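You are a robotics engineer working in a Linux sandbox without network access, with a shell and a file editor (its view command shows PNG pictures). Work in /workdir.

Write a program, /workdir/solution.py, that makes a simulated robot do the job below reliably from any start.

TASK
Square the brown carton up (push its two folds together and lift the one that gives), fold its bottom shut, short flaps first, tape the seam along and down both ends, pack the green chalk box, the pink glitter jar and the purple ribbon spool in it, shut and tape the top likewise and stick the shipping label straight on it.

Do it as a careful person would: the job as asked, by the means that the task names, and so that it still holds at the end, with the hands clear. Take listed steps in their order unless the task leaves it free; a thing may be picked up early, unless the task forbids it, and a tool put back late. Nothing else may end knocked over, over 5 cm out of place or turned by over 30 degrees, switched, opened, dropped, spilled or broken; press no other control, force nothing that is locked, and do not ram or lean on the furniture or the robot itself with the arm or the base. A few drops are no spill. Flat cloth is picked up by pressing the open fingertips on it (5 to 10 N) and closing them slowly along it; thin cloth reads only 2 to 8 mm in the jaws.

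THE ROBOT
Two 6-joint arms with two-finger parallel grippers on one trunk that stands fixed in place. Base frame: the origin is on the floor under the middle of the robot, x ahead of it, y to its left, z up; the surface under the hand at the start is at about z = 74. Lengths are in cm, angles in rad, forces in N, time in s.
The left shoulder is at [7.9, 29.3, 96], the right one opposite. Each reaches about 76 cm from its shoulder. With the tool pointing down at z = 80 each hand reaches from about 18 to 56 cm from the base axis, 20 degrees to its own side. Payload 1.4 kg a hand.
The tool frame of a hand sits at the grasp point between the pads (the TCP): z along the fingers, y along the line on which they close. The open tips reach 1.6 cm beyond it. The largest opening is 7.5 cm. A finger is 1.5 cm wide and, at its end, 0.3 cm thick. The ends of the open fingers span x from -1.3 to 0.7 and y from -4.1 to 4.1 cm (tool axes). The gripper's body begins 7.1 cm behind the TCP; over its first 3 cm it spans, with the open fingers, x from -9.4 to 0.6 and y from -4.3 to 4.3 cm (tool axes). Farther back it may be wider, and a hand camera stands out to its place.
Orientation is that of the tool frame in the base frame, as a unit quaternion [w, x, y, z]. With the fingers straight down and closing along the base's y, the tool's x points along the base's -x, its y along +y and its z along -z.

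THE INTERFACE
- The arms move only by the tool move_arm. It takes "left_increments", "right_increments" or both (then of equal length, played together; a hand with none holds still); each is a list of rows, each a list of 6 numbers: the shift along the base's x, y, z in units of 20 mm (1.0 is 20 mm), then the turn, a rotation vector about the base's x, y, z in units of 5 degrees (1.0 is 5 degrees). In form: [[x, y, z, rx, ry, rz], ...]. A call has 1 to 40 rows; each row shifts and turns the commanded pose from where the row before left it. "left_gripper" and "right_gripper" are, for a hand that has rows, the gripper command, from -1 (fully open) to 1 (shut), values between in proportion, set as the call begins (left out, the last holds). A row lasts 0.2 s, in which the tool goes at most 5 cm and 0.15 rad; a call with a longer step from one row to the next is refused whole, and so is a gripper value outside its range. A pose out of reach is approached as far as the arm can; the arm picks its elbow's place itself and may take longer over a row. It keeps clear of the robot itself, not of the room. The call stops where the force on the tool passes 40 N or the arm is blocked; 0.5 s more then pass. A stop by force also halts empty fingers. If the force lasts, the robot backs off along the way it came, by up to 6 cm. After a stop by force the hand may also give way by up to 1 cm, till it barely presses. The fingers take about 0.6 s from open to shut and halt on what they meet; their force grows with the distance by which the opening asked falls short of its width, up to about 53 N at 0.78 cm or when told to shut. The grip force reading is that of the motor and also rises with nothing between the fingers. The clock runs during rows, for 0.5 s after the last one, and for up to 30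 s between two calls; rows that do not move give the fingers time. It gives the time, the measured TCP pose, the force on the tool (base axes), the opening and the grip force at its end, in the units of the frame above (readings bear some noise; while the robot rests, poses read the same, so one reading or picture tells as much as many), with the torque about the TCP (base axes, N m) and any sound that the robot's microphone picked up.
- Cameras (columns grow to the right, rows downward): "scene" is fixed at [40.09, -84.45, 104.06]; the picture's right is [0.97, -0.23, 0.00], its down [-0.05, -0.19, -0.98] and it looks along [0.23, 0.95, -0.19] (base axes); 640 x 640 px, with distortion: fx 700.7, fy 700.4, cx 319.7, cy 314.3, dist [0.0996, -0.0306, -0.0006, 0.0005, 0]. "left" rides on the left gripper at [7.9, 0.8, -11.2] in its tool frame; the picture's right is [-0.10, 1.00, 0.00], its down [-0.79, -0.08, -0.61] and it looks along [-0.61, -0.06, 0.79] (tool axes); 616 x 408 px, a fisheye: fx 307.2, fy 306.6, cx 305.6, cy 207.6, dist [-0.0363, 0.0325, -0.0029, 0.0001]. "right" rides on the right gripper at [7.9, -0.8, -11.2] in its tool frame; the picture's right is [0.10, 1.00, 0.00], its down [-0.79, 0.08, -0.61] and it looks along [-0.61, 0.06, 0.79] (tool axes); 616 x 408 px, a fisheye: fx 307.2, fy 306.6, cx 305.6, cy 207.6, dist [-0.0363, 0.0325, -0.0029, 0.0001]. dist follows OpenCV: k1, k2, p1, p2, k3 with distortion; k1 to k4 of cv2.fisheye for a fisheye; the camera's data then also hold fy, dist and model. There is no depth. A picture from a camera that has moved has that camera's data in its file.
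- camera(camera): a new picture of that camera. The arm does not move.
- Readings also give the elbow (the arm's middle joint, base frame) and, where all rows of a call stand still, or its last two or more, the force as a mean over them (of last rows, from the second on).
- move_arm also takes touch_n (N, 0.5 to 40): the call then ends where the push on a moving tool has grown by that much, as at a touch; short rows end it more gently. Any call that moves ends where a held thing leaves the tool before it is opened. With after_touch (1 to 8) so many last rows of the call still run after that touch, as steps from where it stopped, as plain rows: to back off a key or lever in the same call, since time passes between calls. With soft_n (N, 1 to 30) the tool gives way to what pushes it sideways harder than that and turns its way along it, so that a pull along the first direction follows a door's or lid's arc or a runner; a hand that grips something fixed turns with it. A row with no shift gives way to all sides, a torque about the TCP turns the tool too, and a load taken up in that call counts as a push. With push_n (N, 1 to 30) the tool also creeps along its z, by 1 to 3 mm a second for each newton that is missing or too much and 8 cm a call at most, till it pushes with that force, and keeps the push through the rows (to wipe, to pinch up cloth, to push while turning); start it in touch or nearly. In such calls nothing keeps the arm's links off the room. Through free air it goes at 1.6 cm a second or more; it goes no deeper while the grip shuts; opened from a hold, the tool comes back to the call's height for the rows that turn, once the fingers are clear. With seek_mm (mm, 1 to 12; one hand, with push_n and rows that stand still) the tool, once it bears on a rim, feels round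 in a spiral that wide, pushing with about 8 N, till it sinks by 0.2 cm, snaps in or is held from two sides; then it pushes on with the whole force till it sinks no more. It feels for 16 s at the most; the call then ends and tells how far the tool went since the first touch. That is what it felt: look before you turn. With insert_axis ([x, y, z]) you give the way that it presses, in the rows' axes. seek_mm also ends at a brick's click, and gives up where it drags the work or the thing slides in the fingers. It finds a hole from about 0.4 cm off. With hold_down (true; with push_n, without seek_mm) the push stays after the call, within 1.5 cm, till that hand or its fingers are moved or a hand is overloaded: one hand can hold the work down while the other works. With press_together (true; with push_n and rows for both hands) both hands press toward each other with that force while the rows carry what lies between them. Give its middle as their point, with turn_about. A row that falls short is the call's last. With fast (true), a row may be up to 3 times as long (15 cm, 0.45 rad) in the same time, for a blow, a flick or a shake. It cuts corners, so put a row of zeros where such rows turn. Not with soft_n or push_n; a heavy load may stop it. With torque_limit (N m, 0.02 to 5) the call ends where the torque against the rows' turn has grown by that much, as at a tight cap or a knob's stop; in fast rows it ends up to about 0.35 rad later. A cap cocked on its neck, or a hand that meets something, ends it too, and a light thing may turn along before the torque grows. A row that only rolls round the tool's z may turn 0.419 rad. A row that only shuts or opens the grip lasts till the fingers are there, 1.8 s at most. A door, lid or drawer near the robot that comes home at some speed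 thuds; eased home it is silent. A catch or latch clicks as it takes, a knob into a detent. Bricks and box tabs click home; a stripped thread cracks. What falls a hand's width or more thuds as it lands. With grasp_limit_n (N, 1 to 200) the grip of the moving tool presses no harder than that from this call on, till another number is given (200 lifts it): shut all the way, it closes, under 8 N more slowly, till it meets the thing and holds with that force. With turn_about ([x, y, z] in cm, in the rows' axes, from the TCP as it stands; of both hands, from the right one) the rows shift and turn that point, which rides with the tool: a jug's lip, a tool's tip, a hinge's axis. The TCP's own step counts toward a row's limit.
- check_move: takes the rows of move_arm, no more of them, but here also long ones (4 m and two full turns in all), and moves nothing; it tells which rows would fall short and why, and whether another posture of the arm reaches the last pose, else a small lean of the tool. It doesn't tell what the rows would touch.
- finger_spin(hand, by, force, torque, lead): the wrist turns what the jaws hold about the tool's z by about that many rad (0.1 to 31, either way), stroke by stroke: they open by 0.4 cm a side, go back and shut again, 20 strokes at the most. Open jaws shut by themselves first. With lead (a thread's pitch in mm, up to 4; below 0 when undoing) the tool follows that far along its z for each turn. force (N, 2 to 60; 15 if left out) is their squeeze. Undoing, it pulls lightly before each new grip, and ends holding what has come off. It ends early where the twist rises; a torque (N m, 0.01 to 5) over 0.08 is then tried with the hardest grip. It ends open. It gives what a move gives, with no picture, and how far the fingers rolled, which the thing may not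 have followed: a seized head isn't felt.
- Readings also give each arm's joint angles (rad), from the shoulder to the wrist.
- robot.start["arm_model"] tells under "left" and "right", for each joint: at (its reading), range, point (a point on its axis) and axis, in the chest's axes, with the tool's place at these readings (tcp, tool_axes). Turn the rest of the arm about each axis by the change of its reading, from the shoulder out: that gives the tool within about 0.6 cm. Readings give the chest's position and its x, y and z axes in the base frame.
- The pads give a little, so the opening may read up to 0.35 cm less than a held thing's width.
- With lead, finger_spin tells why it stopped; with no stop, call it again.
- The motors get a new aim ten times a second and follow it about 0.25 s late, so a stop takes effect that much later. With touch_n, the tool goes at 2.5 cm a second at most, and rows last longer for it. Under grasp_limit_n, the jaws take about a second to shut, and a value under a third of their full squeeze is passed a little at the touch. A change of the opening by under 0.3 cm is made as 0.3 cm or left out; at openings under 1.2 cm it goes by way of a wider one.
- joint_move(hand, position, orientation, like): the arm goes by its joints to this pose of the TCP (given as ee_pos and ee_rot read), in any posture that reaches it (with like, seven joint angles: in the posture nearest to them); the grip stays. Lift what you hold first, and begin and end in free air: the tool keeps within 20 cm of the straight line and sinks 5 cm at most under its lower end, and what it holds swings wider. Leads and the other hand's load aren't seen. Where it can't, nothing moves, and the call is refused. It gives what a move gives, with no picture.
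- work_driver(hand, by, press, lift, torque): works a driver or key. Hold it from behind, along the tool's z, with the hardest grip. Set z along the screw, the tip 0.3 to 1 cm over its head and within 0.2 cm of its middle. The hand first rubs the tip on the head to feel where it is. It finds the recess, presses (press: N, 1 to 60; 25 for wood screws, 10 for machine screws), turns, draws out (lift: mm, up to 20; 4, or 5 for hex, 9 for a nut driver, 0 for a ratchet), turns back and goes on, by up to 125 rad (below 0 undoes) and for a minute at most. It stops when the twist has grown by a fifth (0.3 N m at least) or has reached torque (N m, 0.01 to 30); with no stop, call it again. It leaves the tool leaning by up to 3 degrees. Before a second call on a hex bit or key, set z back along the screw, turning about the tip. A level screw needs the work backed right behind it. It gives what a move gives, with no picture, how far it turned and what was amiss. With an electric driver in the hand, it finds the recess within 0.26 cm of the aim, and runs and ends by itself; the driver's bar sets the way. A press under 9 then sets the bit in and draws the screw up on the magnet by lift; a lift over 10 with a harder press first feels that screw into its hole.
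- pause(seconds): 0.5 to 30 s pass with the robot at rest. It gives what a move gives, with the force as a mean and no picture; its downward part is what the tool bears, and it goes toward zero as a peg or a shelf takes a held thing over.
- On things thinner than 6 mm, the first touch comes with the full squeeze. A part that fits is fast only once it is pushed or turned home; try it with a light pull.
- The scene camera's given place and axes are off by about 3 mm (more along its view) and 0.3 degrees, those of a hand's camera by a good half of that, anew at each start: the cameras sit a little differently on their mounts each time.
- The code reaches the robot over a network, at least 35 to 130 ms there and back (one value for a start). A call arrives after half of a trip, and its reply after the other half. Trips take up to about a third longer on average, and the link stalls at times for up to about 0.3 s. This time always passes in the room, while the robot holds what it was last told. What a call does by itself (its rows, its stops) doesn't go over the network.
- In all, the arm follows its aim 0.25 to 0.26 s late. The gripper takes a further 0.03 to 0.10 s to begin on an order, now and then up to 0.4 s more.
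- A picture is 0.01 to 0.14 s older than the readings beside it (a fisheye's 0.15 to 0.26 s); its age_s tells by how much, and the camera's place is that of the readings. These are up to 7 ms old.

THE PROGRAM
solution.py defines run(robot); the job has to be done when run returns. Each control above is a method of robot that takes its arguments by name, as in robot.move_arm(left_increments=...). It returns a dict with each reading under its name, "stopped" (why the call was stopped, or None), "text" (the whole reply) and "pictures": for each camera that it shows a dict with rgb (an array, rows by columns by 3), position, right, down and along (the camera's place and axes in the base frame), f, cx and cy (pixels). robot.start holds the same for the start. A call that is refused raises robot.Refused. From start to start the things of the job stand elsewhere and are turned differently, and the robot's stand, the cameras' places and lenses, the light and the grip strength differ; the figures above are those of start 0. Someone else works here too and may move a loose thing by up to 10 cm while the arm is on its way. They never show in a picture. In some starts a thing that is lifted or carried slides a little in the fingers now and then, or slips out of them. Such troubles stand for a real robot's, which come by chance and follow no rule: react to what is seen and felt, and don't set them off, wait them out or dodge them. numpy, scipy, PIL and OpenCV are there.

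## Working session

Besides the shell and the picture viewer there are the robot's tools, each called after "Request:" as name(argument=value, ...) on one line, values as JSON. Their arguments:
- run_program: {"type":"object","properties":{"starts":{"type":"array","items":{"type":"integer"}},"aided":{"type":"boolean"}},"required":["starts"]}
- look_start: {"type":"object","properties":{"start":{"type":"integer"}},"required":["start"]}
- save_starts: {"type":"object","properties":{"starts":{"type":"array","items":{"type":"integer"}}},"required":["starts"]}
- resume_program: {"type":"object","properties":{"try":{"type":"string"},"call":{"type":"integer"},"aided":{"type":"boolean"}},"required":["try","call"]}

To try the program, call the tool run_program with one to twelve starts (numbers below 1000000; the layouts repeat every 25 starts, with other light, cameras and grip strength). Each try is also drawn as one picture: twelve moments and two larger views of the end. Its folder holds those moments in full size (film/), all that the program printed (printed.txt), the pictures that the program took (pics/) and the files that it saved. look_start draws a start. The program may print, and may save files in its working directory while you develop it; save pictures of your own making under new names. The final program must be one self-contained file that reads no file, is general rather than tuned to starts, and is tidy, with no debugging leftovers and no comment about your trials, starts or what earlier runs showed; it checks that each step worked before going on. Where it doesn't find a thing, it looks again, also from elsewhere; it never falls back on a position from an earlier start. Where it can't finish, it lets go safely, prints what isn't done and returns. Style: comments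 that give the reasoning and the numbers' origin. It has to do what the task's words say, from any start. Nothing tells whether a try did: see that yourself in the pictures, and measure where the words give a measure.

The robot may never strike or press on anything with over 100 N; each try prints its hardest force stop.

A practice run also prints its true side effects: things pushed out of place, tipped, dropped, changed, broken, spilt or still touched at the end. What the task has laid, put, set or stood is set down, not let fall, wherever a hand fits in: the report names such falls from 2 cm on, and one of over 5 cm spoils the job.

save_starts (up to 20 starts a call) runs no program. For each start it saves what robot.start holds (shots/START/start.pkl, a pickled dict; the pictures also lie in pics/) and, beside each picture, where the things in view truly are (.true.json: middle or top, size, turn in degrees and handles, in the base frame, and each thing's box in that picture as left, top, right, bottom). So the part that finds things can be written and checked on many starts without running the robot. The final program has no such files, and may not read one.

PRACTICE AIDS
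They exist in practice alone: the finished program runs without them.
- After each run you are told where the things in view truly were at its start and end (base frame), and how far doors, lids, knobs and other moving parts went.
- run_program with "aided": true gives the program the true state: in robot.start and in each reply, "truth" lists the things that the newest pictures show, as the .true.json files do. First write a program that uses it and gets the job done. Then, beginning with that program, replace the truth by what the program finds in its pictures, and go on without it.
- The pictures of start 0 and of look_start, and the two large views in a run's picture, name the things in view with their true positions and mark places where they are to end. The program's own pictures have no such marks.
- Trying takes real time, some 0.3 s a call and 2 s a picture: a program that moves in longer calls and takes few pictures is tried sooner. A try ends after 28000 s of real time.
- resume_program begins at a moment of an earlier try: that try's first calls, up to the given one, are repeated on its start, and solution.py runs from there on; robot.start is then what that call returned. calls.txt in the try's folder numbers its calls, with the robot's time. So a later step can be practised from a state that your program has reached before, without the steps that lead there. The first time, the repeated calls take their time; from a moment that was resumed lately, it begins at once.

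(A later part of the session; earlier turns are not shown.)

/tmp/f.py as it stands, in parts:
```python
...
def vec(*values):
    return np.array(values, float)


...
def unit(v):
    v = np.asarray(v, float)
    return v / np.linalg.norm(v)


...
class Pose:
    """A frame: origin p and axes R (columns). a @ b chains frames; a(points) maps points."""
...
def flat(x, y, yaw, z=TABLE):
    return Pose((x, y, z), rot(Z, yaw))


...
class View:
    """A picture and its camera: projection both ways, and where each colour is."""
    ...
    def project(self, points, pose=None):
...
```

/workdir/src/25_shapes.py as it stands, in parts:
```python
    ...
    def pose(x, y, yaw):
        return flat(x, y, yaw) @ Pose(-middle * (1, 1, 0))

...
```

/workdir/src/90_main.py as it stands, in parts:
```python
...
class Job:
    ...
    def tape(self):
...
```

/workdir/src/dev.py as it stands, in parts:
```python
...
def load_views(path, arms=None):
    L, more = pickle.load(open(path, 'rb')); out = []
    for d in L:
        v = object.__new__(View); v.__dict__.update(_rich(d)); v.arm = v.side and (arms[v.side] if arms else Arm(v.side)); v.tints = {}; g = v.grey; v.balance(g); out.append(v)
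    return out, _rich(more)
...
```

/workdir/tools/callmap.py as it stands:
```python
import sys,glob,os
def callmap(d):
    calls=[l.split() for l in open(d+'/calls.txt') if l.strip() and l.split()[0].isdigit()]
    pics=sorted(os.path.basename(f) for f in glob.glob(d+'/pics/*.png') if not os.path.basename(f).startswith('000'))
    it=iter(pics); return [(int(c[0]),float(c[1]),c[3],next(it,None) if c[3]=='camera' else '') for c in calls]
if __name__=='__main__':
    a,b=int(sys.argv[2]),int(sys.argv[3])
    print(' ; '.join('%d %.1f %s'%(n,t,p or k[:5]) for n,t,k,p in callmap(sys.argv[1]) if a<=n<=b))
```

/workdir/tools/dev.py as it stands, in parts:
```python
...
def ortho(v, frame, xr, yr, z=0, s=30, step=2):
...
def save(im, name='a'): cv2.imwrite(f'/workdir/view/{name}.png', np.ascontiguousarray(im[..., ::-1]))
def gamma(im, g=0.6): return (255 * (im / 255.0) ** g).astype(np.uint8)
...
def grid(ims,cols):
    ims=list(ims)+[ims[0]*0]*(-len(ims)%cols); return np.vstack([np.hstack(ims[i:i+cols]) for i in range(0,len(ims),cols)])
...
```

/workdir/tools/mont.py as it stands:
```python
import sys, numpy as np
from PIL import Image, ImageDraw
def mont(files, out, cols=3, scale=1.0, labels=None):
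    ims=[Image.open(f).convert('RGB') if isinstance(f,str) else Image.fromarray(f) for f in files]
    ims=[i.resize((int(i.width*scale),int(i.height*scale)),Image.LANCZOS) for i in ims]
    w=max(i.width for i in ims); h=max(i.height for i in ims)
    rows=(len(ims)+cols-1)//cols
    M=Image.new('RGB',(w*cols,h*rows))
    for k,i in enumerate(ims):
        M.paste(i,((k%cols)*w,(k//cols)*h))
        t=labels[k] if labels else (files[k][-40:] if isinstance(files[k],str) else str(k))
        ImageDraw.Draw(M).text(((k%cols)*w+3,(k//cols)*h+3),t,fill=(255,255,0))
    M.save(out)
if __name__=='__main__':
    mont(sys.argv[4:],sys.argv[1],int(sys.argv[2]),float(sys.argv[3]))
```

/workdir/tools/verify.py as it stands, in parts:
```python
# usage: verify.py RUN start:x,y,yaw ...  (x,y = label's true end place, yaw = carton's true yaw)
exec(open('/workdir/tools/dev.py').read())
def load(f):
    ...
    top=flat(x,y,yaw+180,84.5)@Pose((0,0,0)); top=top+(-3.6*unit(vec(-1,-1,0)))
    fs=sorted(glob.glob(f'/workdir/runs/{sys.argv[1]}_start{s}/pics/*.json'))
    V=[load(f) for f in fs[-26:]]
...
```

View /workdir/view/a.png

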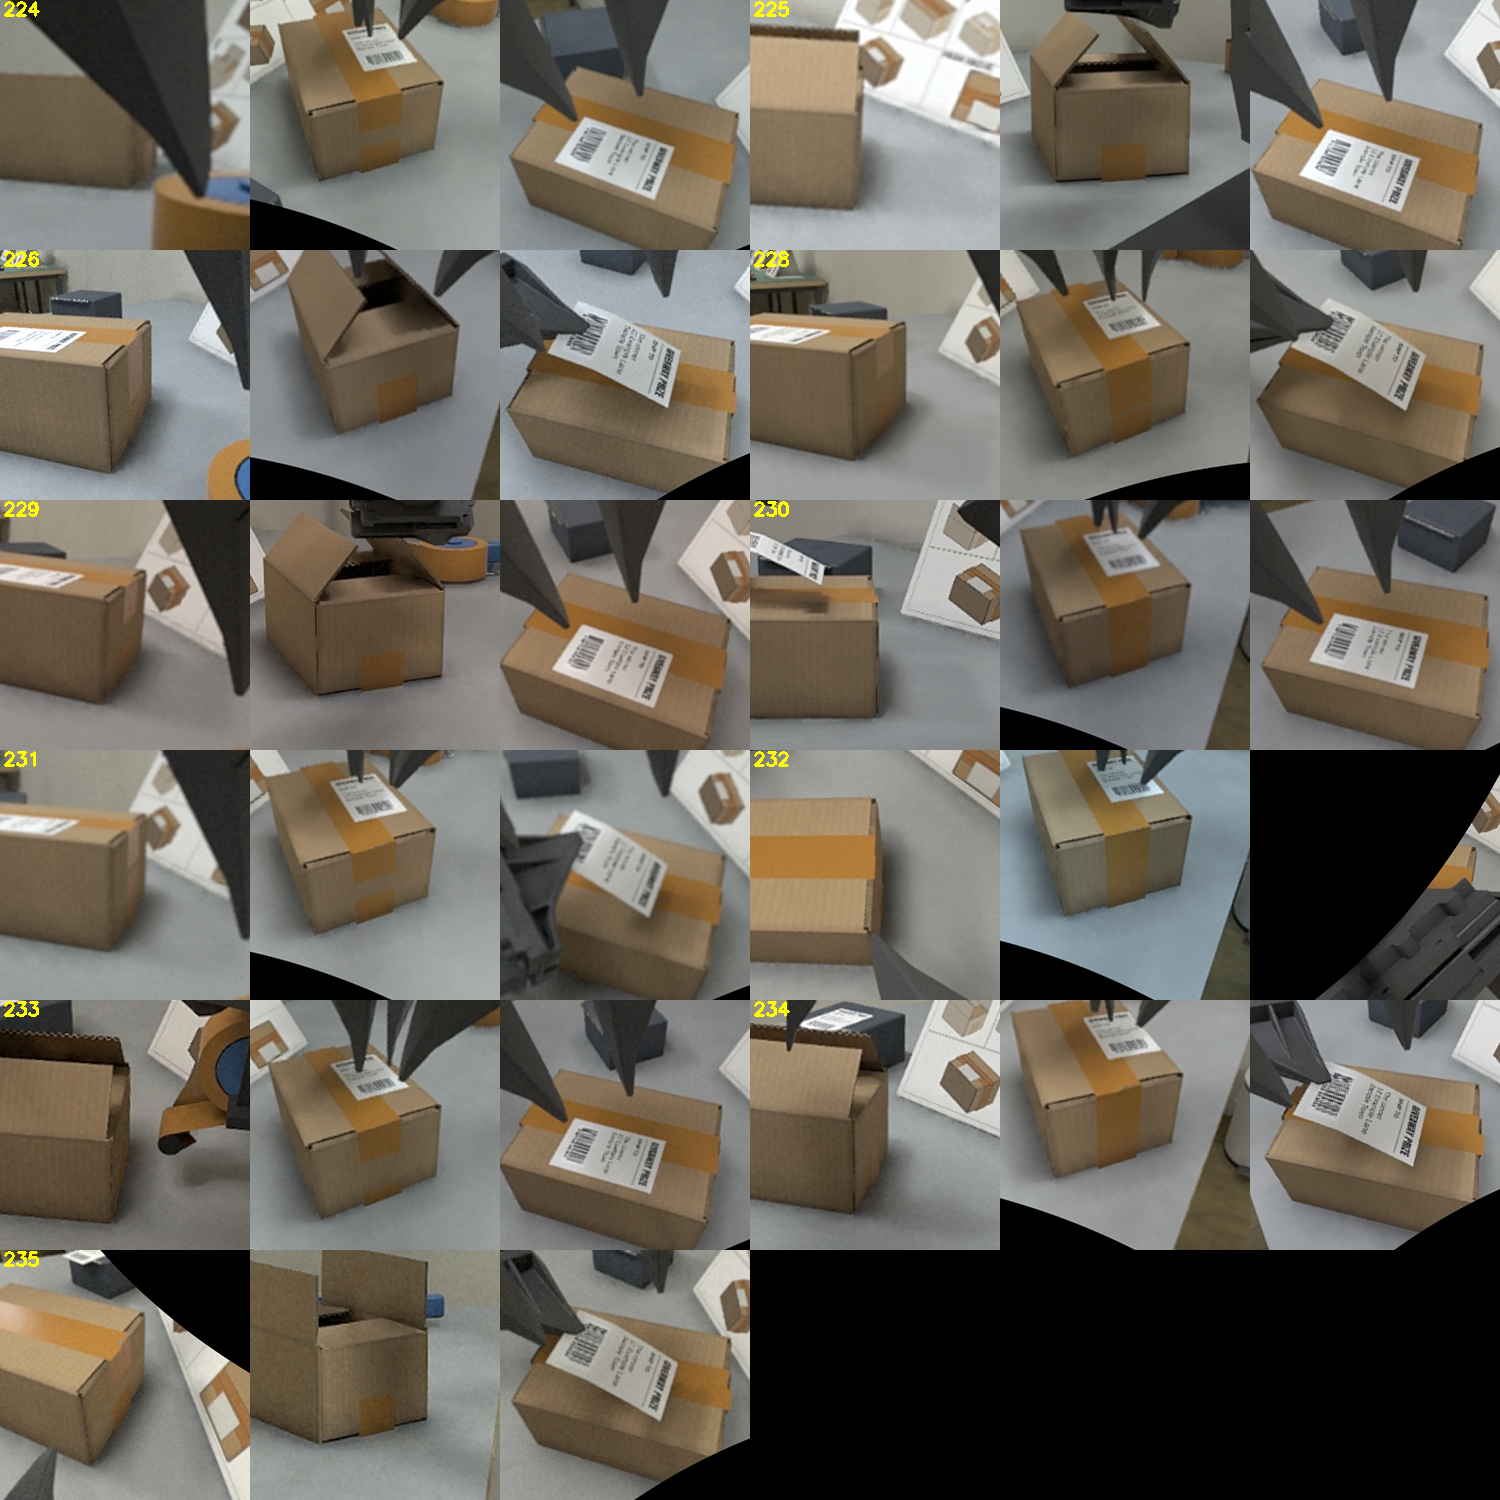

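```bash
cd /workdir && cat > tools/tails.py <<'E'
# usage: tails.py RUN start:x,y,yaw ... : head-on views of both end walls, from the last pictures
exec(open('/workdir/tools/dev.py').read())
def load(f):
    pic=json.load(open(f)); pic['rgb']=cv2.imread(f[:-4]+'png')[...,::-1].copy(); return View(pic)
rows=[]
for a in sys.argv[2:]:
    s,rest=a.split(':'); x,y,yaw=map(float,rest.split(','))
    top=flat(x,y,yaw+180,84.5); top=top@Pose((0,-3.6,0))
    fs=sorted(glob.glob(f'/workdir/runs/{sys.argv[1]}_start{s}/pics/*.json'))
    V=[load(f) for f in fs[-14:]]
    L=top@Pose((10.35,0,0),np.column_stack([Y,Z,X])); R=top@Pose((-10.35,0,0),np.column_stack([-Y,Z,-X]))
    def inside(v,p):
        px=v.project(p)[0]; return (p-v.pose.p)@v.pose.R[:,2]>0 and 40<px[0]<v.rgb.shape[1]-40 and 10<px[1]<(250 if v.fisheye else 600)
    ims=[]
    for F in (R,L):
        p=F(vec(0,-5,0)); c=[v for v in V if inside(v,p)] or V
        v=max(c,key=lambda v:unit(v.pose.p-p)@F.R[:,2])
        ims.append(gamma(ortho(v,F,(-10,10),(-15,5),s=12.5,step=0)[:250,:250],0.8))
    cv2.putText(ims[0],s,(3,15),0,0.6,(255,255,0),2); rows+=ims
save(grid(rows,6))
E
rm -f view/a.png; python3 tools/tails.py 142 224:48.1,-16.3,-46 225:46.6,-19.1,-47 226:49.3,-16.3,-44 228:46,-15.7,-44 229:46.9,-17.6,-47 230:49.4,-19.3,-44 231:47.4,-16.3,-44 232:49.9,-16.5,-45 233:47.3,-16.2,-42 234:47.1,-16.9,-45 235:45.1,-16.8,-47
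```

```text
(no output)
```

View /workdir/view/a.png

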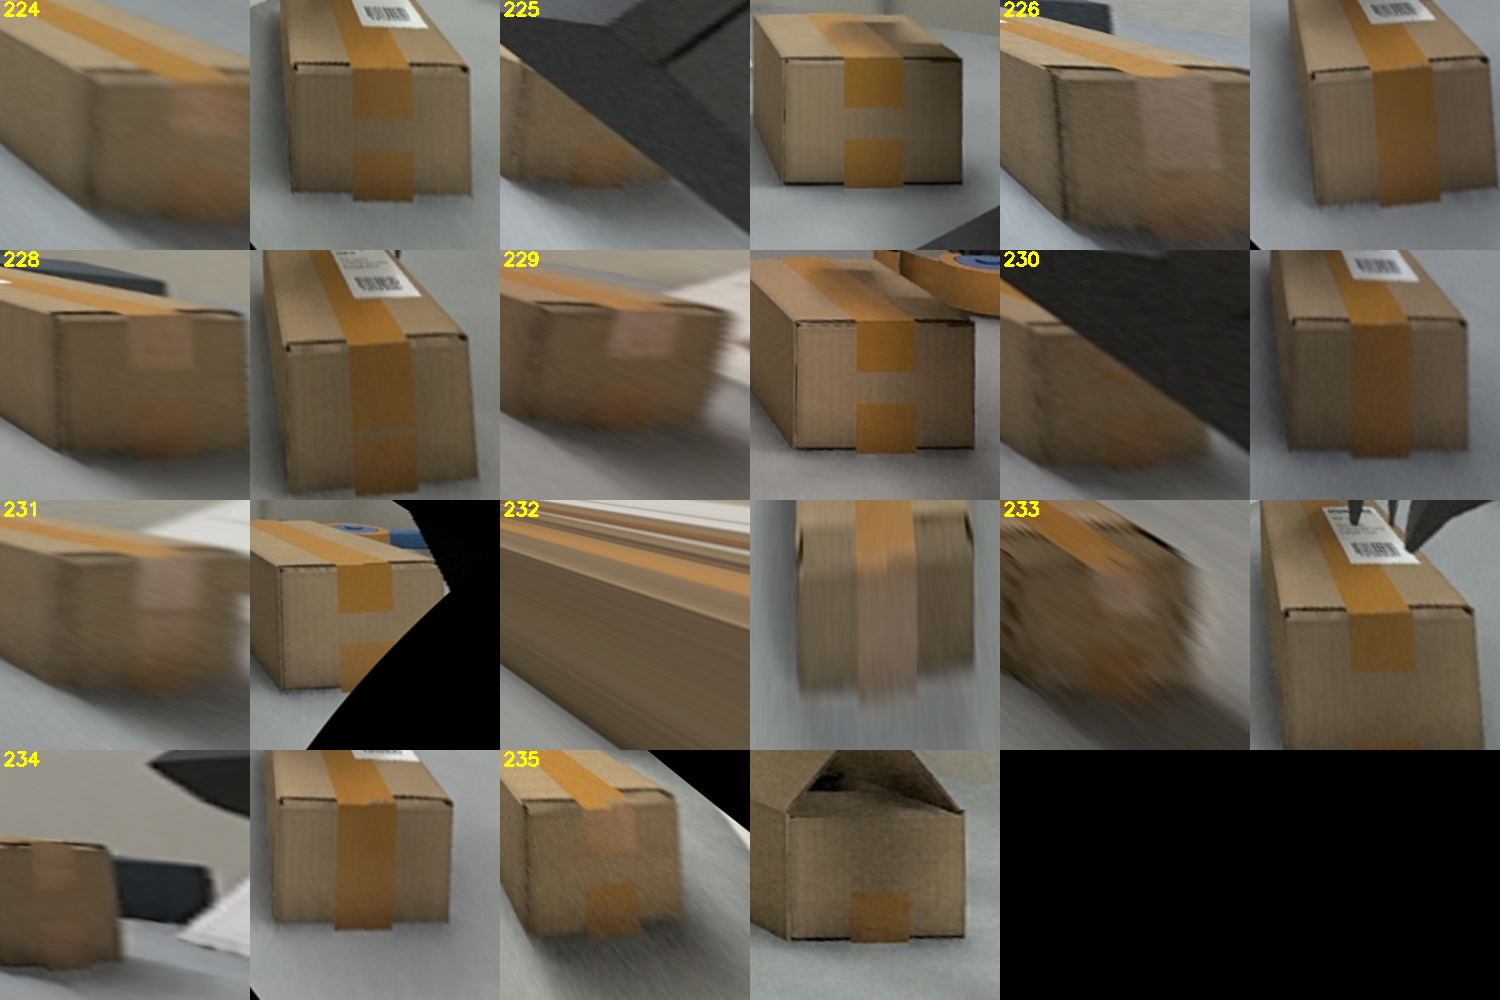

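```bash
cd /workdir && ls runs/*/tape[01].pkl | wc -l; python3 tools/callmap.py runs/142_start233 255 330 | cut -c1-2500; cat > /tmp/t.py <<'E'
exec(open('/workdir/tools/dev.py').read())
ims=[]
for f in sorted(glob.glob('/workdir/runs/1[0-4][0-9]_start*/tape[01].pkl'))[-96:]:
    V,M=load_views(f); top=M['carton'].top()
    L=top@Pose((10.35,0,0),np.column_stack([Y,Z,X]))
    v=max(V,key=lambda v:unit(v.pose.p-L(vec(0,-3,0)))@L.R[:,2])
    im=gamma(ortho(v,L,(-5,5),(-11,1),s=12,step=0)[:144,:120],0.8)
    for c in (2,4,6): im[12+12*c,:12]=(255,255,0)
    cv2.putText(im,f.split('/')[-2].replace('start','')+f[-5],(1,10),0,0.4,(255,255,255),1); ims.append(im)
save(grid(ims,12))
E
rm -f view/a.png; python3 /tmp/t.py
```

```text
165
255 528.4 move_ ; 256 529.4 move_ ; 257 530.3 move_ ; 258 531.3 move_ ; 259 532.2 move_ ; 260 533.8 move_ ; 261 535.6 move_ ; 262 536.5 move_ ; 263 537.4 move_ ; 264 538.1 move_ ; 265 538.9 move_ ; 266 539.9 move_ ; 267 541.0 move_ ; 268 543.2 move_ ; 269 544.4 move_ ; 270 545.7 move_ ; 271 548.5 move_ ; 272 549.6 move_ ; 273 550.8 move_ ; 274 557.8 move_ ; 275 565.5 move_ ; 276 566.4 move_ ; 277 567.2 move_ ; 278 568.1 move_ ; 279 568.9 move_ ; 280 570.6 move_ ; 281 571.4 move_ ; 282 573.0 move_ ; 283 574.1 move_ ; 284 578.5 move_ ; 285 580.5 move_ ; 286 582.3 move_ ; 287 583.0 move_ ; 288 587.2 move_ ; 289 589.4 move_ ; 290 590.3 move_ ; 291 591.5 move_ ; 292 600.2 move_ ; 293 606.6 move_ ; 294 607.8 move_ ; 295 608.7 move_ ; 296 609.6 move_ ; 297 610.6 move_ ; 298 612.6 move_ ; 299 613.5 move_ ; 300 614.9 move_ ; 301 616.6 move_ ; 302 618.8 move_ ; 303 618.8 332_left.png ; 304 623.5 move_ ; 305 623.6 334_right.png ; 306 623.6 335_scene.png ; 307 628.8 move_ ; 308 631.4 move_ ; 309 631.4 338_scene.png ; 310 633.9 move_ ; 311 635.1 move_ ; 312 640.0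 move_ ; 313 646.5 move_ ; 314 647.6 move_ ; 315 649.2 move_ ; 316 651.9 move_ ; 317 652.0 346_left.png ; 318 655.3 move_ ; 319 655.4 348_right.png ; 320 655.5 349_scene.png ; 321 662.5 move_ ; 322 665.3 move_ ; 323 665.4 352_scene.png ; 324 667.9 move_ ; 325 669.0 move_ ; 326 673.6 move_ ; 327 677.4 move_ ; 328 678.6 move_ ; 329 680.1 move_ ; 330 682.3 move_
```

View /workdir/view/a.png

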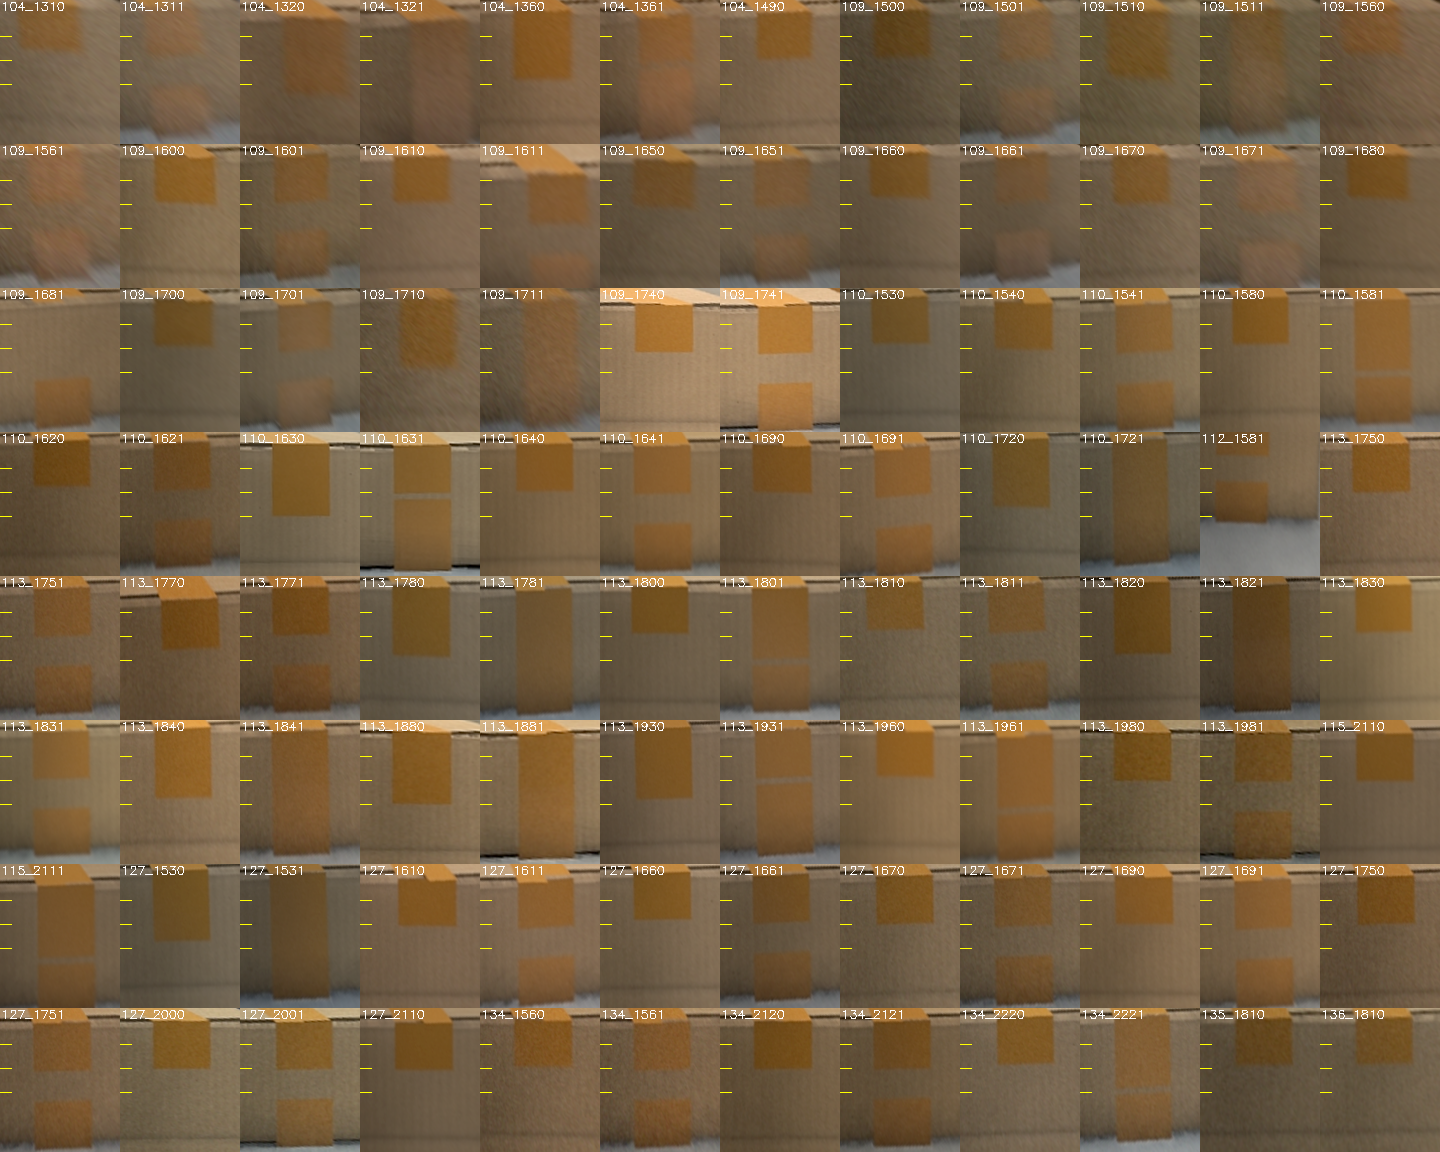

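```bash
cd /workdir && P=runs/142_start233/pics; ls $P | grep png | sed -n '95,125p' | tr '\n' ' '; rm -f view/a.png; python3 tools/mont.py view/a.png 3 0.8 $P/332_left.png $P/334_right.png $P/335_scene.png $P/346_left.png $P/262_right.png $P/275_right.png
```

```text
397_left.png 401_scene.png 410_left.png 412_right.png 413_scene.png 416_left.png 421_left.png 425_scene.png 434_left.png 436_right.png 437_scene.png 440_left.png 446_left.png 450_scene.png 459_left.png 461_right.png 462_scene.png 465_scene.png 472_left.png 474_right.png 475_scene.png 478_scene.png 485_left.png 487_right.png 488_scene.png 495_scene.png 511_left.png 513_right.png 514_scene.png 517_scene.png 527_left.png 
```

View /workdir/view/a.png

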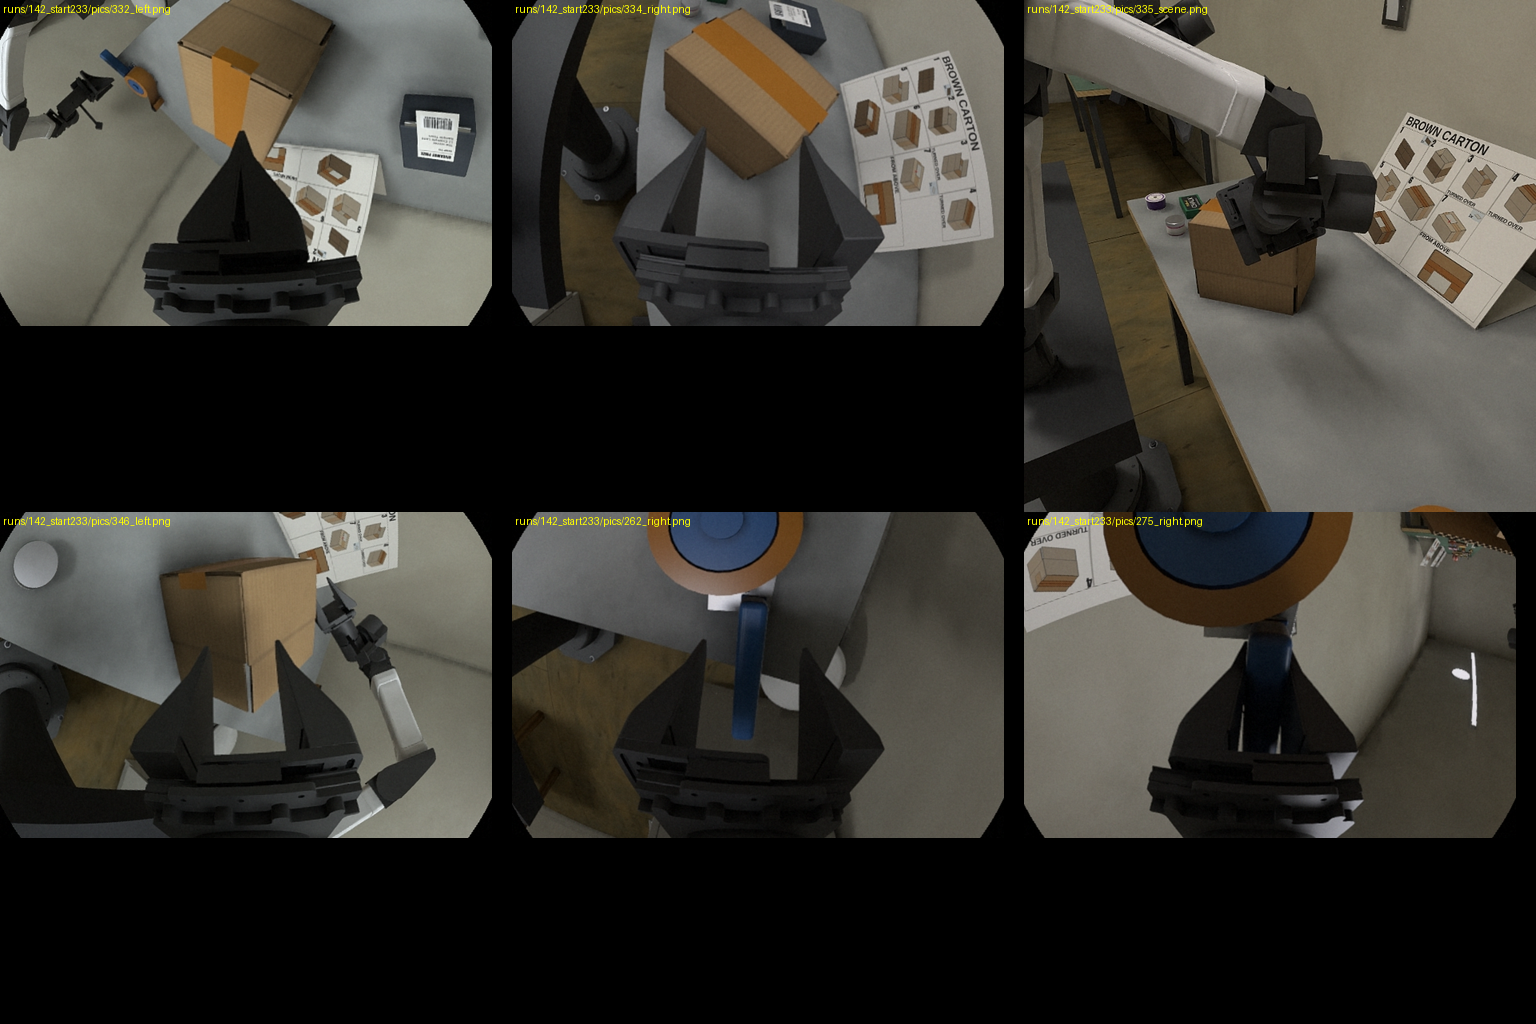

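```bash
cd /workdir && grep -h -A9 -B3 "55.0\? \+-5.[78]" runs/1[0-4][0-9]_start*/log.txt | cut -c1-150 | head -80; grep -c "" /dev/null; grep -h "\-4.1 \+55.0\? \+-5.0\?" runs/1[0-4][0-9]_start*/log.txt | cut -c1-140 | tail -50
```

```text
#580 11.5 -1.6 55.0 -5.0 0.0 at 11.0 1.1 -2.3 box -0.0 0.4 rip B -,-,-,90 T 9
#581 11.5 -4.1 55.0 -5.0 0.0 at 11.0 0.6 -4.0 box -0.0 0.4  B -,-,-,90 T 9
  ERR 582 left [-0.001, 0.089, 0.063, 0.131] roll
#582 11.5 -4.1 55.0 -5.8 0.0 at 11.1 0.7 -4.1 box -0.0 0.4  B -,-,-,90 T 9
#583 11.5 -4.1 27.0 -3.5 0.0 at 11.8 0.4 -4.4 box -0.0 0.4 rip, snap B -,-,-,90 T 9
#584 11.5 -4.1 27.0 0.0 0.0 at 12.2 0.4 -4.5 box -0.0 0.4  B -,-,-,90 T 9
#585 14.5 -4.1 27.0 0.0 0.0 at 14.7 0.6 -4.5 box -0.0 0.4  B -,-,-,90 T 9
    gun centre off 0.1 -0.1 0.7 yaw 24.0 tilt 2
      err 0.1 -0.2 yaw 0.0
      err 0.1 -0.2 yaw 0.0
  #602 SEE 50.0 -18.3 137.2 S sh -3 (90 90 90 90) q 0.95 | err 0.2 0.2 -0.1 1 wall 89.0 B -,-,-,90 T 90,90,90,90
  tape 1.0
  tape 1.0
--
  ERR 324 left [-0.005, 0.087, 0.034, 0.164] roll
#324 11.5 -4.1 55.0 -5.0 0.0 at 10.4 1.0 -4.1 box -0.1 0.3  B 90,90,90,90 
  ERR 325 left [-0.006, 0.086, 0.039, 0.166] roll
#325 11.5 -4.1 55.0 -5.8 0.0 at 10.5 0.9 -4.2 box -0.0 0.3 rip B 90,90,90,90 
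  ERR 326 left [-0.005, 0.083, 0.032, 0.136] roll
#326 11.5 -4.1 27.0 -3.5 0.0 at 11.0 0.4 -4.3 box -0.1 0.3 snap B 90,90,90,90 
#327 11.5 -4.1 27.0 0.0 0.0 at 12.1 0.2 -4.4 box -0.1 0.3  B 90,90,90,90 
#328 14.5 -4.1 27.0 0.0 0.0 at 14.9 0.0 -4.3 box -0.1 0.3  B 90,90,90,90 
    gun centre off -0.2 -0.1 0.6 yaw 23.0 tilt 1
      err 0.3 -0.8 yaw -2.0
      err 0.3 -0.8 yaw -2.0
  #345 SEE 45.4 -14.0 138.0 S sh -2 (90 90 90 90) q 0.94 | err 0.1 0.2 0.0 1 wall 89.3 B 90,90,90,90 T 0,-,1,1
  tape 1.0
--
  ERR 592 left [-0.003, 0.083, 0.06, 0.128] roll
#592 11.5 -4.1 55.0 -5.0 0.0 at 11.5 -0.3 -3.9 box 0.1 0.0  B -,-,-,- T 90
  ERR 593 left [-0.003, 0.084, 0.061, 0.133] roll
#593 11.5 -4.1 55.0 -5.8 0.0 at 11.5 -0.3 -3.9 box 0.1 0.0  B -,-,-,- T 90
#594 11.5 -4.1 27.0 -3.5 0.0 at 12.0 -0.2 -4.0 box -0.2 -0.2 snap B -,-,-,- T 90
#595 11.5 -4.1 27.0 0.0 0.0 at 11.9 -0.1 -4.1 box -0.2 -0.2  B -,-,-,- T 90
#596 14.5 -4.1 27.0 0.0 0.0 at 14.5 0.4 -4.4 box -0.2 -0.2  B -,-,-,- T 90
    gun centre off -0.8 0.5 0.6 yaw 23.0 tilt 2
      err 0.5 0.8 yaw 1.0
      err 0.5 0.8 yaw 1.0
  #613 SEE 50.6 -17.6 138.3 S sh -3 (90 90 90 90) q 0.96 | err 0.0 0.1 -0.1 0 wall 89.1 B -,-,-,90 T 90,90,90,90
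  tape 1.0
  tape 1.0
--
  ERR 288 left [0.003, 0.08, 0.043, 0.137] roll
#288 11.5 -4.1 55.0 -5.0 0.0 at 11.1 0.1 -3.3 box -0.1 0.3  B 90,90,90,90 
  ERR 289 left [0.003, 0.079, 0.046, 0.14] roll
#289 11.5 -4.1 55.0 -5.8 0.0 at 11.2 0.0 -3.3 box -0.1 0.3 rip B 90,90,90,90 
#290 11.5 -4.1 27.0 -3.5 0.0 at 11.8 -0.7 -3.1 box -0.1 0.3 snap B 90,90,90,90 
#291 11.5 -4.1 27.0 0.0 0.0 at 12.3 -0.7 -3.2 box -0.1 0.3  B 90,90,90,90 
#292 14.5 -4.1 27.0 0.0 0.0 at 15.3 -0.3 -3.7 box -0.1 0.3  B 90,90,90,90 
    gun centre off -0.8 0.1 0.6 yaw 12.0 tilt 2
      err 0.6 -0.2 yaw 0.0
      err 0.6 -0.2 yaw 0.0
  #309 SEE 46.5 -13.4 135.1 S sh -1 (90 90 90 90) q 0.95 | err -0.0 0.2 0.0 1 wall 89.5 B 90,90,90,90 T 0,-,1,0
  tape 1.0
  tape 1.0
--
  ERR 679 left [0.004, 0.097, 0.037, 0.134] roll
#679 11.5 -4.1 55.0 -5.0 0.0 at 11.7 0.3 -4.1 box 0.3 0.2  B -,-,-,90 T 9
  ERR 680 left [0.005, 0.098, 0.037, 0.142] roll
#680 11.5 -4.1 55.0 -5.8 0.0 at 11.9 0.4 -4.1 box 0.3 0.2  B -,-,-,90 T 9
#681 11.5 -4.1 27.0 -3.5 0.0 at 12.5 0.1 -4.1 box 0.3 0.2 rip, snap B -,-,-,90 T 9
#682 11.5 -4.1 27.0 0.0 0.0 at 12.5 0.0 -4.0 box 0.2 0.2  B -,-,-,90 T 9
#683 14.5 -4.1 27.0 0.0 0.0 at 15.0 0.3 -4.1 box 0.2 0.2  B -,-,-,90 T 9
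    gun centre off -0.3 0.4 0.5 yaw 24.0 tilt 7
      err 0.3 -0.7 yaw -4.0
      err 0.3 -0.7 yaw -4.0
  #700 SEE 49.2 -16.9 135.7 S sh -3 (90 90 90 90) q 0.94 | err 0.0 0.2 -0.1 1 wall 89.0 B -,-,-,90 T 90,90,90,90
  tape 1.0
  tape 1.0
0
#577 11.5 -4.1 55.0 -5.0 0.0 at 11.3 0.1 -3.7 box -0.1 0.1 rip B -,-,-,90 T 9
#273 11.5 -4.1 55.0 -5.0 0.0 at 10.2 0.9 -3.9 box -0.9 -0.6 rip B 90,90,90,90 
#526 11.5 -4.1 55.0 -5.0 0.0 at 11.3 0.3 -4.0 box 0.1 0.3 rip B -,-,-,90 T 9
#312 11.5 -4.1 55.0 -5.0 0.0 at 11.1 0.1 -3.8 box 0.1 0.5 rip B 90,90,90,90 
#581 11.5 -4.1 55.0 -5.0 0.0 at 11.0 0.6 -4.0 box -0.0 0.4  B -,-,-,90 T 9
#582 11.5 -4.1 55.0 -5.8 0.0 at 11.1 0.7 -4.1 box -0.0 0.4  B -,-,-,90 T 9
#339 11.5 -4.1 55.0 -5.0 0.0 at 10.7 0.4 -3.8 box -0.5 -0.3 rip B 90,90,90,90 
#608 11.5 -4.1 55.0 -5.0 0.0 at 11.2 -0.1 -3.7 box -0.0 0.2 rip B -,-,-,- T 90
#324 11.5 -4.1 55.0 -5.0 0.0 at 10.4 1.0 -4.1 box -0.1 0.3  B 90,90,90,90 
#325 11.5 -4.1 55.0 -5.8 0.0 at 10.5 0.9 -4.2 box -0.0 0.3 rip B 90,90,90,90 
#618 11.5 -4.1 55.0 -5.0 0.0 at 10.6 0.8 -4.0 box 0.2 0.2 rip B -,-,-,90 T 9
#283 11.5 -4.1 55.0 -5.0 0.0 at 11.5 0.2 -3.8 box 0.1 0.5 rip B 90,90,90,90 
#544 11.5 -4.1 55.0 -5.0 0.0 at 11.5 -0.1 -3.6 box 0.0 0.2 rip B -,-,-,90 T 9
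#307 11.5 -4.1 55.0 -5.0 0.0 at 10.8 0.5 -3.8 box -0.2 -0.0 rip B 90,90,90,90 
#580 11.5 -4.1 55.0 -5.0 0.0 at 11.1 0.7 -4.4 box -0.0 0.1 rip B -,-,-,90 T 9
#311 11.5 -4.1 55.0 -5.0 0.0 at 11.0 0.6 -3.9 box -0.2 -0.2 rip B 90,90,90,90 
#572 11.5 -4.1 55.0 -5.0 0.0 at 11.4 0.3 -3.9 box 0.1 0.2 rip B -,-,90,90 T 
#296 11.5 -4.1 55.0 -5.0 0.0 at 11.3 -0.0 -4.1 box 0.0 0.0 rip B 90,90,90,90 
#592 11.5 -4.1 55.0 -5.0 0.0 at 11.5 -0.3 -3.9 box 0.1 0.0  B -,-,-,- T 90
#593 11.5 -4.1 55.0 -5.8 0.0 at 11.5 -0.3 -3.9 box 0.1 0.0  B -,-,-,- T 90
#303 11.5 -4.1 55.0 -5.0 0.0 at 10.9 0.3 -3.7 box -0.3 0.0 rip B 90,90,90,90 
#572 11.5 -4.1 55.0 -5.0 0.0 at 11.4 0.3 -4.5 box 0.0 0.2 rip B -,-,-,90 T 9
#288 11.5 -4.1 55.0 -5.0 0.0 at 11.2 0.3 -3.7 box 0.1 0.1 rip B 90,90,90,90 
#567 11.5 -4.1 55.0 -5.0 0.0 at 11.4 0.1 -3.6 box 0.0 -0.1 rip B 90,-,90,90 T
#330 11.5 -4.1 55.0 -5.0 0.0 at 11.5 0.2 -3.9 box 0.3 0.2 rip B 90,90,90,90 
#662 11.5 -4.1 55.0 -5.0 0.0 at 11.4 0.6 -4.2 box 0.1 0.1 rip B -,90,90,- T 
#285 11.5 -4.1 55.0 -5.0 0.0 at 11.0 0.6 -3.7 box -0.0 0.4 rip B 90,90,90,90 
#551 11.5 -4.1 55.0 -5.0 0.0 at 11.1 0.5 -4.1 box 0.0 0.3 rip B -,-,-,90 T 9
#300 11.5 -4.1 55.0 -5.0 0.0 at 11.0 0.3 -3.7 box -0.6 -0.6 rip B 90,90,90,90 
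#577 11.5 -4.1 55.0 -5.0 0.0 at 11.6 0.1 -3.8 box -0.1 0.1 rip B -,-,-,- T 90
#314 11.5 -4.1 55.0 -5.0 0.0 at 11.1 0.3 -4.0 box -0.1 0.1 rip B 90,90,90,90 
#558 11.5 -4.1 55.0 -5.0 0.0 at 11.4 0.2 -3.9 box 0.1 0.1 rip B -,-,-,- T 90
#288 11.5 -4.1 55.0 -5.0 0.0 at 11.1 0.1 -3.3 box -0.1 0.3  B 90,90,90,90 
#289 11.5 -4.1 55.0 -5.8 0.0 at 11.2 0.0 -3.3 box -0.1 0.3 rip B 90,90,90,90 
#603 11.5 -4.1 55.0 -5.0 0.0 at 11.3 0.2 -3.7 box -0.0 0.3 rip B -,-,-,90 T 9
#311 11.5 -4.1 55.0 -5.0 0.0 at 11.4 -0.1 -3.6 box -0.0 0.7 rip B 90,90,90,90 
#560 11.5 -4.1 55.0 -5.0 0.0 at 11.8 -0.4 -3.4 box 0.1 0.4 rip B -,-,-,- T 90
#297 11.5 -4.1 55.0 -5.0 0.0 at 11.0 0.8 -3.8 box -0.2 -0.1 rip B 90,90,90,90 
#550 11.5 -4.1 55.0 -5.0 0.0 at 11.3 0.2 -3.7 box 0.1 0.3 rip B -,-,-,90 T 9
#323 11.5 -4.1 55.0 -5.0 0.0 at 11.1 0.3 -3.7 box -0.0 0.3 rip B 90,90,90,90 
#588 11.5 -4.1 55.0 -5.0 0.0 at 11.4 -0.2 -3.9 box 0.1 0.2 rip B -,-,90,90 T 
#291 11.5 -4.1 55.0 -5.0 0.0 at 11.3 0.0 -3.7 box 0.1 0.2 rip B 90,90,90,90 
#359 11.5 -4.1 55.0 -5.0 0.0 at 11.0 -0.1 -3.6 box -0.3 0.0 rip B 90,90,90,90 
#627 11.5 -4.1 55.0 -5.0 0.0 at 11.5 -0.4 -3.5 box 0.1 0.2 rip B -,-,-,- T 90
#342 11.5 -4.1 55.0 -5.0 0.0 at 11.0 0.3 -3.5 box -0.3 -0.1 rip B 90,90,90,90 
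#329 11.5 -4.1 55.0 -5.0 0.0 at 11.3 0.3 -3.7 box 0.0 0.4 rip B 90,90,90,90 
#604 11.5 -4.1 55.0 -5.0 0.0 at 11.5 -0.1 -3.6 box 0.1 0.2 rip B -,-,-,90 T 9
#401 11.5 -4.1 55.0 -5.0 0.0 at 11.4 0.2 -4.0 box 0.1 0.4 rip B 90,90,90,90 
#679 11.5 -4.1 55.0 -5.0 0.0 at 11.7 0.3 -4.1 box 0.3 0.2  B -,-,-,90 T 9
#680 11.5 -4.1 55.0 -5.8 0.0 at 11.9 0.4 -4.1 box 0.3 0.2  B -,-,-,90 T 9
```

```bash
cd /workdir && cat src/80_plan.py | sed -n 1,110p; cat tools/dry.py | head -60
```

```text
# ---------------------------------------------------------------- where to work
# Each stage needs both arms in certain poses round the carton. Its place is chosen so that these
# are in easy reach and clear of the feeder and the leaflet; loose things in the way are moved.

STAYING = "feeder", "label", "leaflet"


def dots(block):
    """A block as points, for measuring its distance from other blocks."""
    pose, half = block
    points = np.array(list(product(*[np.linspace(-h, h, int(h / 2) + 2) for h in half])))
    return np.column_stack([pose(points), np.zeros(len(points))])


def on_table(rig, points):
    """How far the outermost of the points is inside the table's edges."""
    return (TABLE_HALF - np.abs(rig.things["table"].inv()(points)[:, :2])).min()


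def judge(rig, tools, solids):
    """For tools (side, pose, the hand's balls) and solid blocks: how well they fit in, as for ease
    but less a little for each loose thing in the way, and the balls that they take up."""
    margin = 10 * min(rig.margin(side, pose) for side, pose, _ in tools)
    if margin < 0:
        return margin - 9, None
    arms = np.vstack([arm_balls(side, inverse(side, pose)[0], hand)[:-4] for side, pose, hand in tools])
    swept = np.vstack([arms, *map(dots, solids)])
    room = min(to_block(swept, *rig.room[name]) for name in STAYING)
    room = min(from_trunk(arms), max(room, (room + 1) / 2))  # a thing may be grazed; the robot refuses to graze itself
    crowd = sum(to_block(swept, *rig.room[name]) < 1.5 for name in ("gun", *ITEMS) if name in rig.room)
    return min(margin, room / 2, 1.2) - 0.08 * crowd, swept


def choose(what, options):
    """options: (score, balls, place). The best place and its balls."""
    _, swept, place = max(options, key=lambda option: option[0], default=(0, None, None))
    if swept is None:
        raise Trouble(f"there is no room to {what}")
    note("  place to", what, numbers_of(place), _)  # DEV
    return place, swept


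def work_needs(place, sealed):
    """What shutting the bottom and turning the carton over takes, or, once that is sealed, the top and the label."""
    hand, carton = hand_balls(4), Carton(place)
    carton.lying, carton.sealed = False, sealed
    lid, with_gun = carton.lid(), np.vstack([hand, placed(WORK_GRIP.inv(), GUN_BALLS)])
    left = [*(long_flap_tool(g, angle) for g in (1, -1) for angle in (0, 76)),
            BRACES[0], holding_tool(0, 34), holding_tool(7.5, 34)]
    tools = [("left", lid @ pose, hand) for pose in left]
    tools += [(side, lid @ short_flap_tool(side, angle), hand) for side in SIDES for angle in (0, OVERBEND)]
    tools += [("right", lid @ gun_tool(*at), with_gun)
              for at in ((-15, TAIL, -10), (-AT_WALL, 1, -10), (AT_WALL, TAIL, 55), (15, 3, 27))]
    if sealed:
        tools += [("left", lid @ pinched(x, LABEL_Y, 1) @ label_grip(0), hand) for x in (3, 8)]
        tools += [("right", lid @ thumb(x, 0), hand) for x in (-3.5, 3.5)]
    else:
        for carton.lying in (False, True):
            tools += [(side, pose @ pivot_grip(side, carton.lying, out), hand)
                      for side in SIDES for pose in turning_way(carton, place)[::3] for out in (0, 3)]
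    return tools, [(place + 9 * Z, vec(HALF[0], HALF[1] if sealed else 12, 9))]


def choose_work(rig, sealed):
    """The seam points at the left arm, at about 137 degrees: only then do gun and left hand pass each other."""
    options, peeling, best = [], list(peelings(rig)), vec(50, -14.5) if sealed else vec(46.5, -13)
    for dx, dy, yaw in product(np.arange(-4, 4.1, 1), np.arange(-6, 6.1, 1.5), (134, 137, 140)):
        place = flat(*best + (dx, dy), yaw)
        score, swept = judge(rig, *work_needs(place, sealed))
        if sealed:
            score -= 0.6 * max(0, 0.6 - best_peeling(rig, peeling, place)[0])
        overhang = max(0, 0.5 - on_table(rig, place(cuboid(-HALF, HALF))))
        options.append((score - 0.3 * overhang - 0.03 * np.hypot(dx, dy) - 0.02 * abs(yaw - 137), swept, place))
    return choose("fold and tape", options)


def open_block(place):
    """The block that the carton takes up with its bottom shut and its top open."""
    return place + 8.7 * Z, vec(*HALF[:2], 8.7)


def choose_packing(rig, works):
    options, hand = [], hand_balls(6)
    for x, y, yaw in product(range(36, 52, 2), range(-12, 5, 2), range(30, 80, 10)):
        place = flat(x, y, yaw)
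        tools = [("left", place @ pose + h * Z, hand) for pose in PACKED.values() for h in (0, 11)]
        if min(rig.margin(*tool[:2]) for tool in tools) > 0:
            way = [work.toward(place, t) for work in works for t in (0.33, 0.67, 1)]
            tools += [("right", max((pose @ grip for grip in flap_grips(HALF[2] + CREASE)[::5]),
                                    key=lambda tool: rig.margin("right", tool)), hand)
                      for pose in way[:4]]
            score, swept = judge(rig, tools, map(open_block, way[:5]))
            overhang = max(0, 2.5 - on_table(rig, place(cuboid(-HALF, HALF) / 2)))
            score = score - 0.3 * overhang - 0.01 * np.hypot(x - 42, y + 4) - 0.003 * abs(yaw - 50)
            options.append((score, swept, place))
    return choose("pack", options)


def squaring_needs(place):
    tools = [("left", place @ fold_tool("left", FOLD + out, up), hand_balls(0))
             for out, up in ((0, 0), (0.9, -0.5), (0.9, 3.5), (4, 1), (8, 10))]
    tools += [("right", place @ fold_tool("right", -FOLD - 0.9, up), hand_balls(1)) for up in (-0.5, 3.5)]
    tools += [("right", place @ rising_fold(angle), hand_balls(3)) for angle in (45, 90, 125)]
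    return tools, [block_at("flat carton", place), (place @ Pose((12, 0, 11)), vec(14, 12.1, 3.5))]


def free_spots(rig, swept, blocks):
    """Places for a thing to pack, clear of swept and the blocks. The table's near left corner
exec(open('/workdir/tools/dev.py').read())
class Fake:
    n=0; truth={}; ever={}
    def pause(s,**k): return {}
def _dry_send(self,told,gaps=None,**o):
    for s in told:
        a=self.arms[s]; a.read=a.joints(a.aim)[0]
        if gaps and gaps.get(s) is not None: self.reply[s+'_finger_gap']=max(gaps[s],GRIPGAP.get(s,0))
    self.robot.n+=1; ROWS[0]+=len(told[s])
GRIPGAP={}; ROWS=[0]
Rig.send=_dry_send
def _dry_play(self,paths,gaps=None,*a,**o):
    out=''
    for s,P in paths.items():
        m=min(self.arms[s].joints(p)[1] for p in P); d=clearances(self,s,(gaps or {}).get(s))
        D=np.min([d(inverse(s,p)[0]) for p in P[::2]+P[-1:]],0); names=['ahead','arm']+list({**FIXED,**self.room})
        bad=[f'{n}={v:.1f}' for n,v in zip(names,D) if v<DRY_MIN[0] and n not in DRY_IGNORE]
        if m<DRY_MIN[1] or bad: out+=f' {s[0]} m={m:.2f} '+' '.join(bad)
        F=np.asarray((o.get('pushes') or (a and a[0]) or {}).get(s,self.arms[s].push),float); q=inverse(s,P[-1])[0]; e=(self.arms[s].load(q,F)/STIFFNESS)[:4]
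        if np.abs(e).max()>0.105: out+=f' {s[0]} e={np.round(e,2).tolist()}'
    if out:
        import inspect; f=[x for x in inspect.stack()[1:7] if x.function not in('go','shift','grip','travel','_dry_play','rise')][0]
        print(f'  dry#{self.robot.n} {f.function}:{f.lineno}',out)
    return _play(self,paths,gaps,*a,**o)
DRY_MIN=[0.5,0.03]; DRY_IGNORE={'table'}
Rig.play=_dry_play
def _folder(run): return sorted(glob.glob(f'/workdir/runs/{run}*'),key=len)[0]
def dry_job(ck):
    run,name=ck.split(':'); n,o=pickle.load(open(_folder(run)+f'/ckpt_{name}.pkl','rb')); job,OFFSET[:],ever=_rich(o)
    upgrade(job); job.rig.robot=Fake(); job.rig.sounds=''; job.rig.robot.ever=ever; return job
def old_rig(ck):
    run,name=ck.split(':'); n,o=pickle.load(open(_folder(run)+f'/ckpt_{name}.pkl','rb')); rig,S=_rich(o)
    rig.robot=Fake(); rig.things={}; rig.scene_error=Pose()
    for a in rig.arms.values(): a.holds=None
    return rig
def st(*a,**k): pass
note0=note
def note(*a):
    if not (a and (isinstance(a[0],dict) or str(a[0]).startswith("#"))): note0(*a)
true_box=lambda rig: Pose()
showerr=showpivots=showbox=checkpoint=dump_views=showgun=showitem=showlabel=showflat=angles_=compare=st
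def surveyed(k,run='066'):
    rig=old_rig(f'{run}_start{k}:raw'); V,M=load_views(f'/workdir/runs/{run}_start{k}/survey.pkl',rig.arms); f=f'/tmp/cal2_{run}_{k}.pkl'
    if os.path.exists(f):
        errs,poses,c,rig.scene_error=_rich(pickle.load(open(f,'rb')))
        for a,e in zip(rig.arms.values(),errs): a.error=e
        for v,p in zip(V,poses): v.pose=p
        put(rig,'flat carton',c)
    else:
        assert calibrated(rig,M['carton'],V); pickle.dump(_plain(([a.error for a in rig.arms.values()],[v.pose for v in V],rig.things['flat carton'],rig.scene_error)),open(f,'wb'))
    return rig,V,M['truth']
TRUE={**NAMES,'gun':'blue tape gun','feeder':'shipping label'}
def true_pose(T,n):
    if n=='flat carton': return true_flat(T)
    t=T.get(TRUE.get(n))
    if t is None: return None
    p=flat(*t['centre'][:2],t['yaw']+90*(n=='feeder'))
    return p@Pose((14.15,-5.05,0)) if n=='gun' else p
def topdown(rig,swept=None,marks=(),S=5,zmax=90):
    im=np.full((80*S,150*S,3),255,np.uint8); px=lambda p:(int((60-p[1])*S),int((90-p[0])*S))
```

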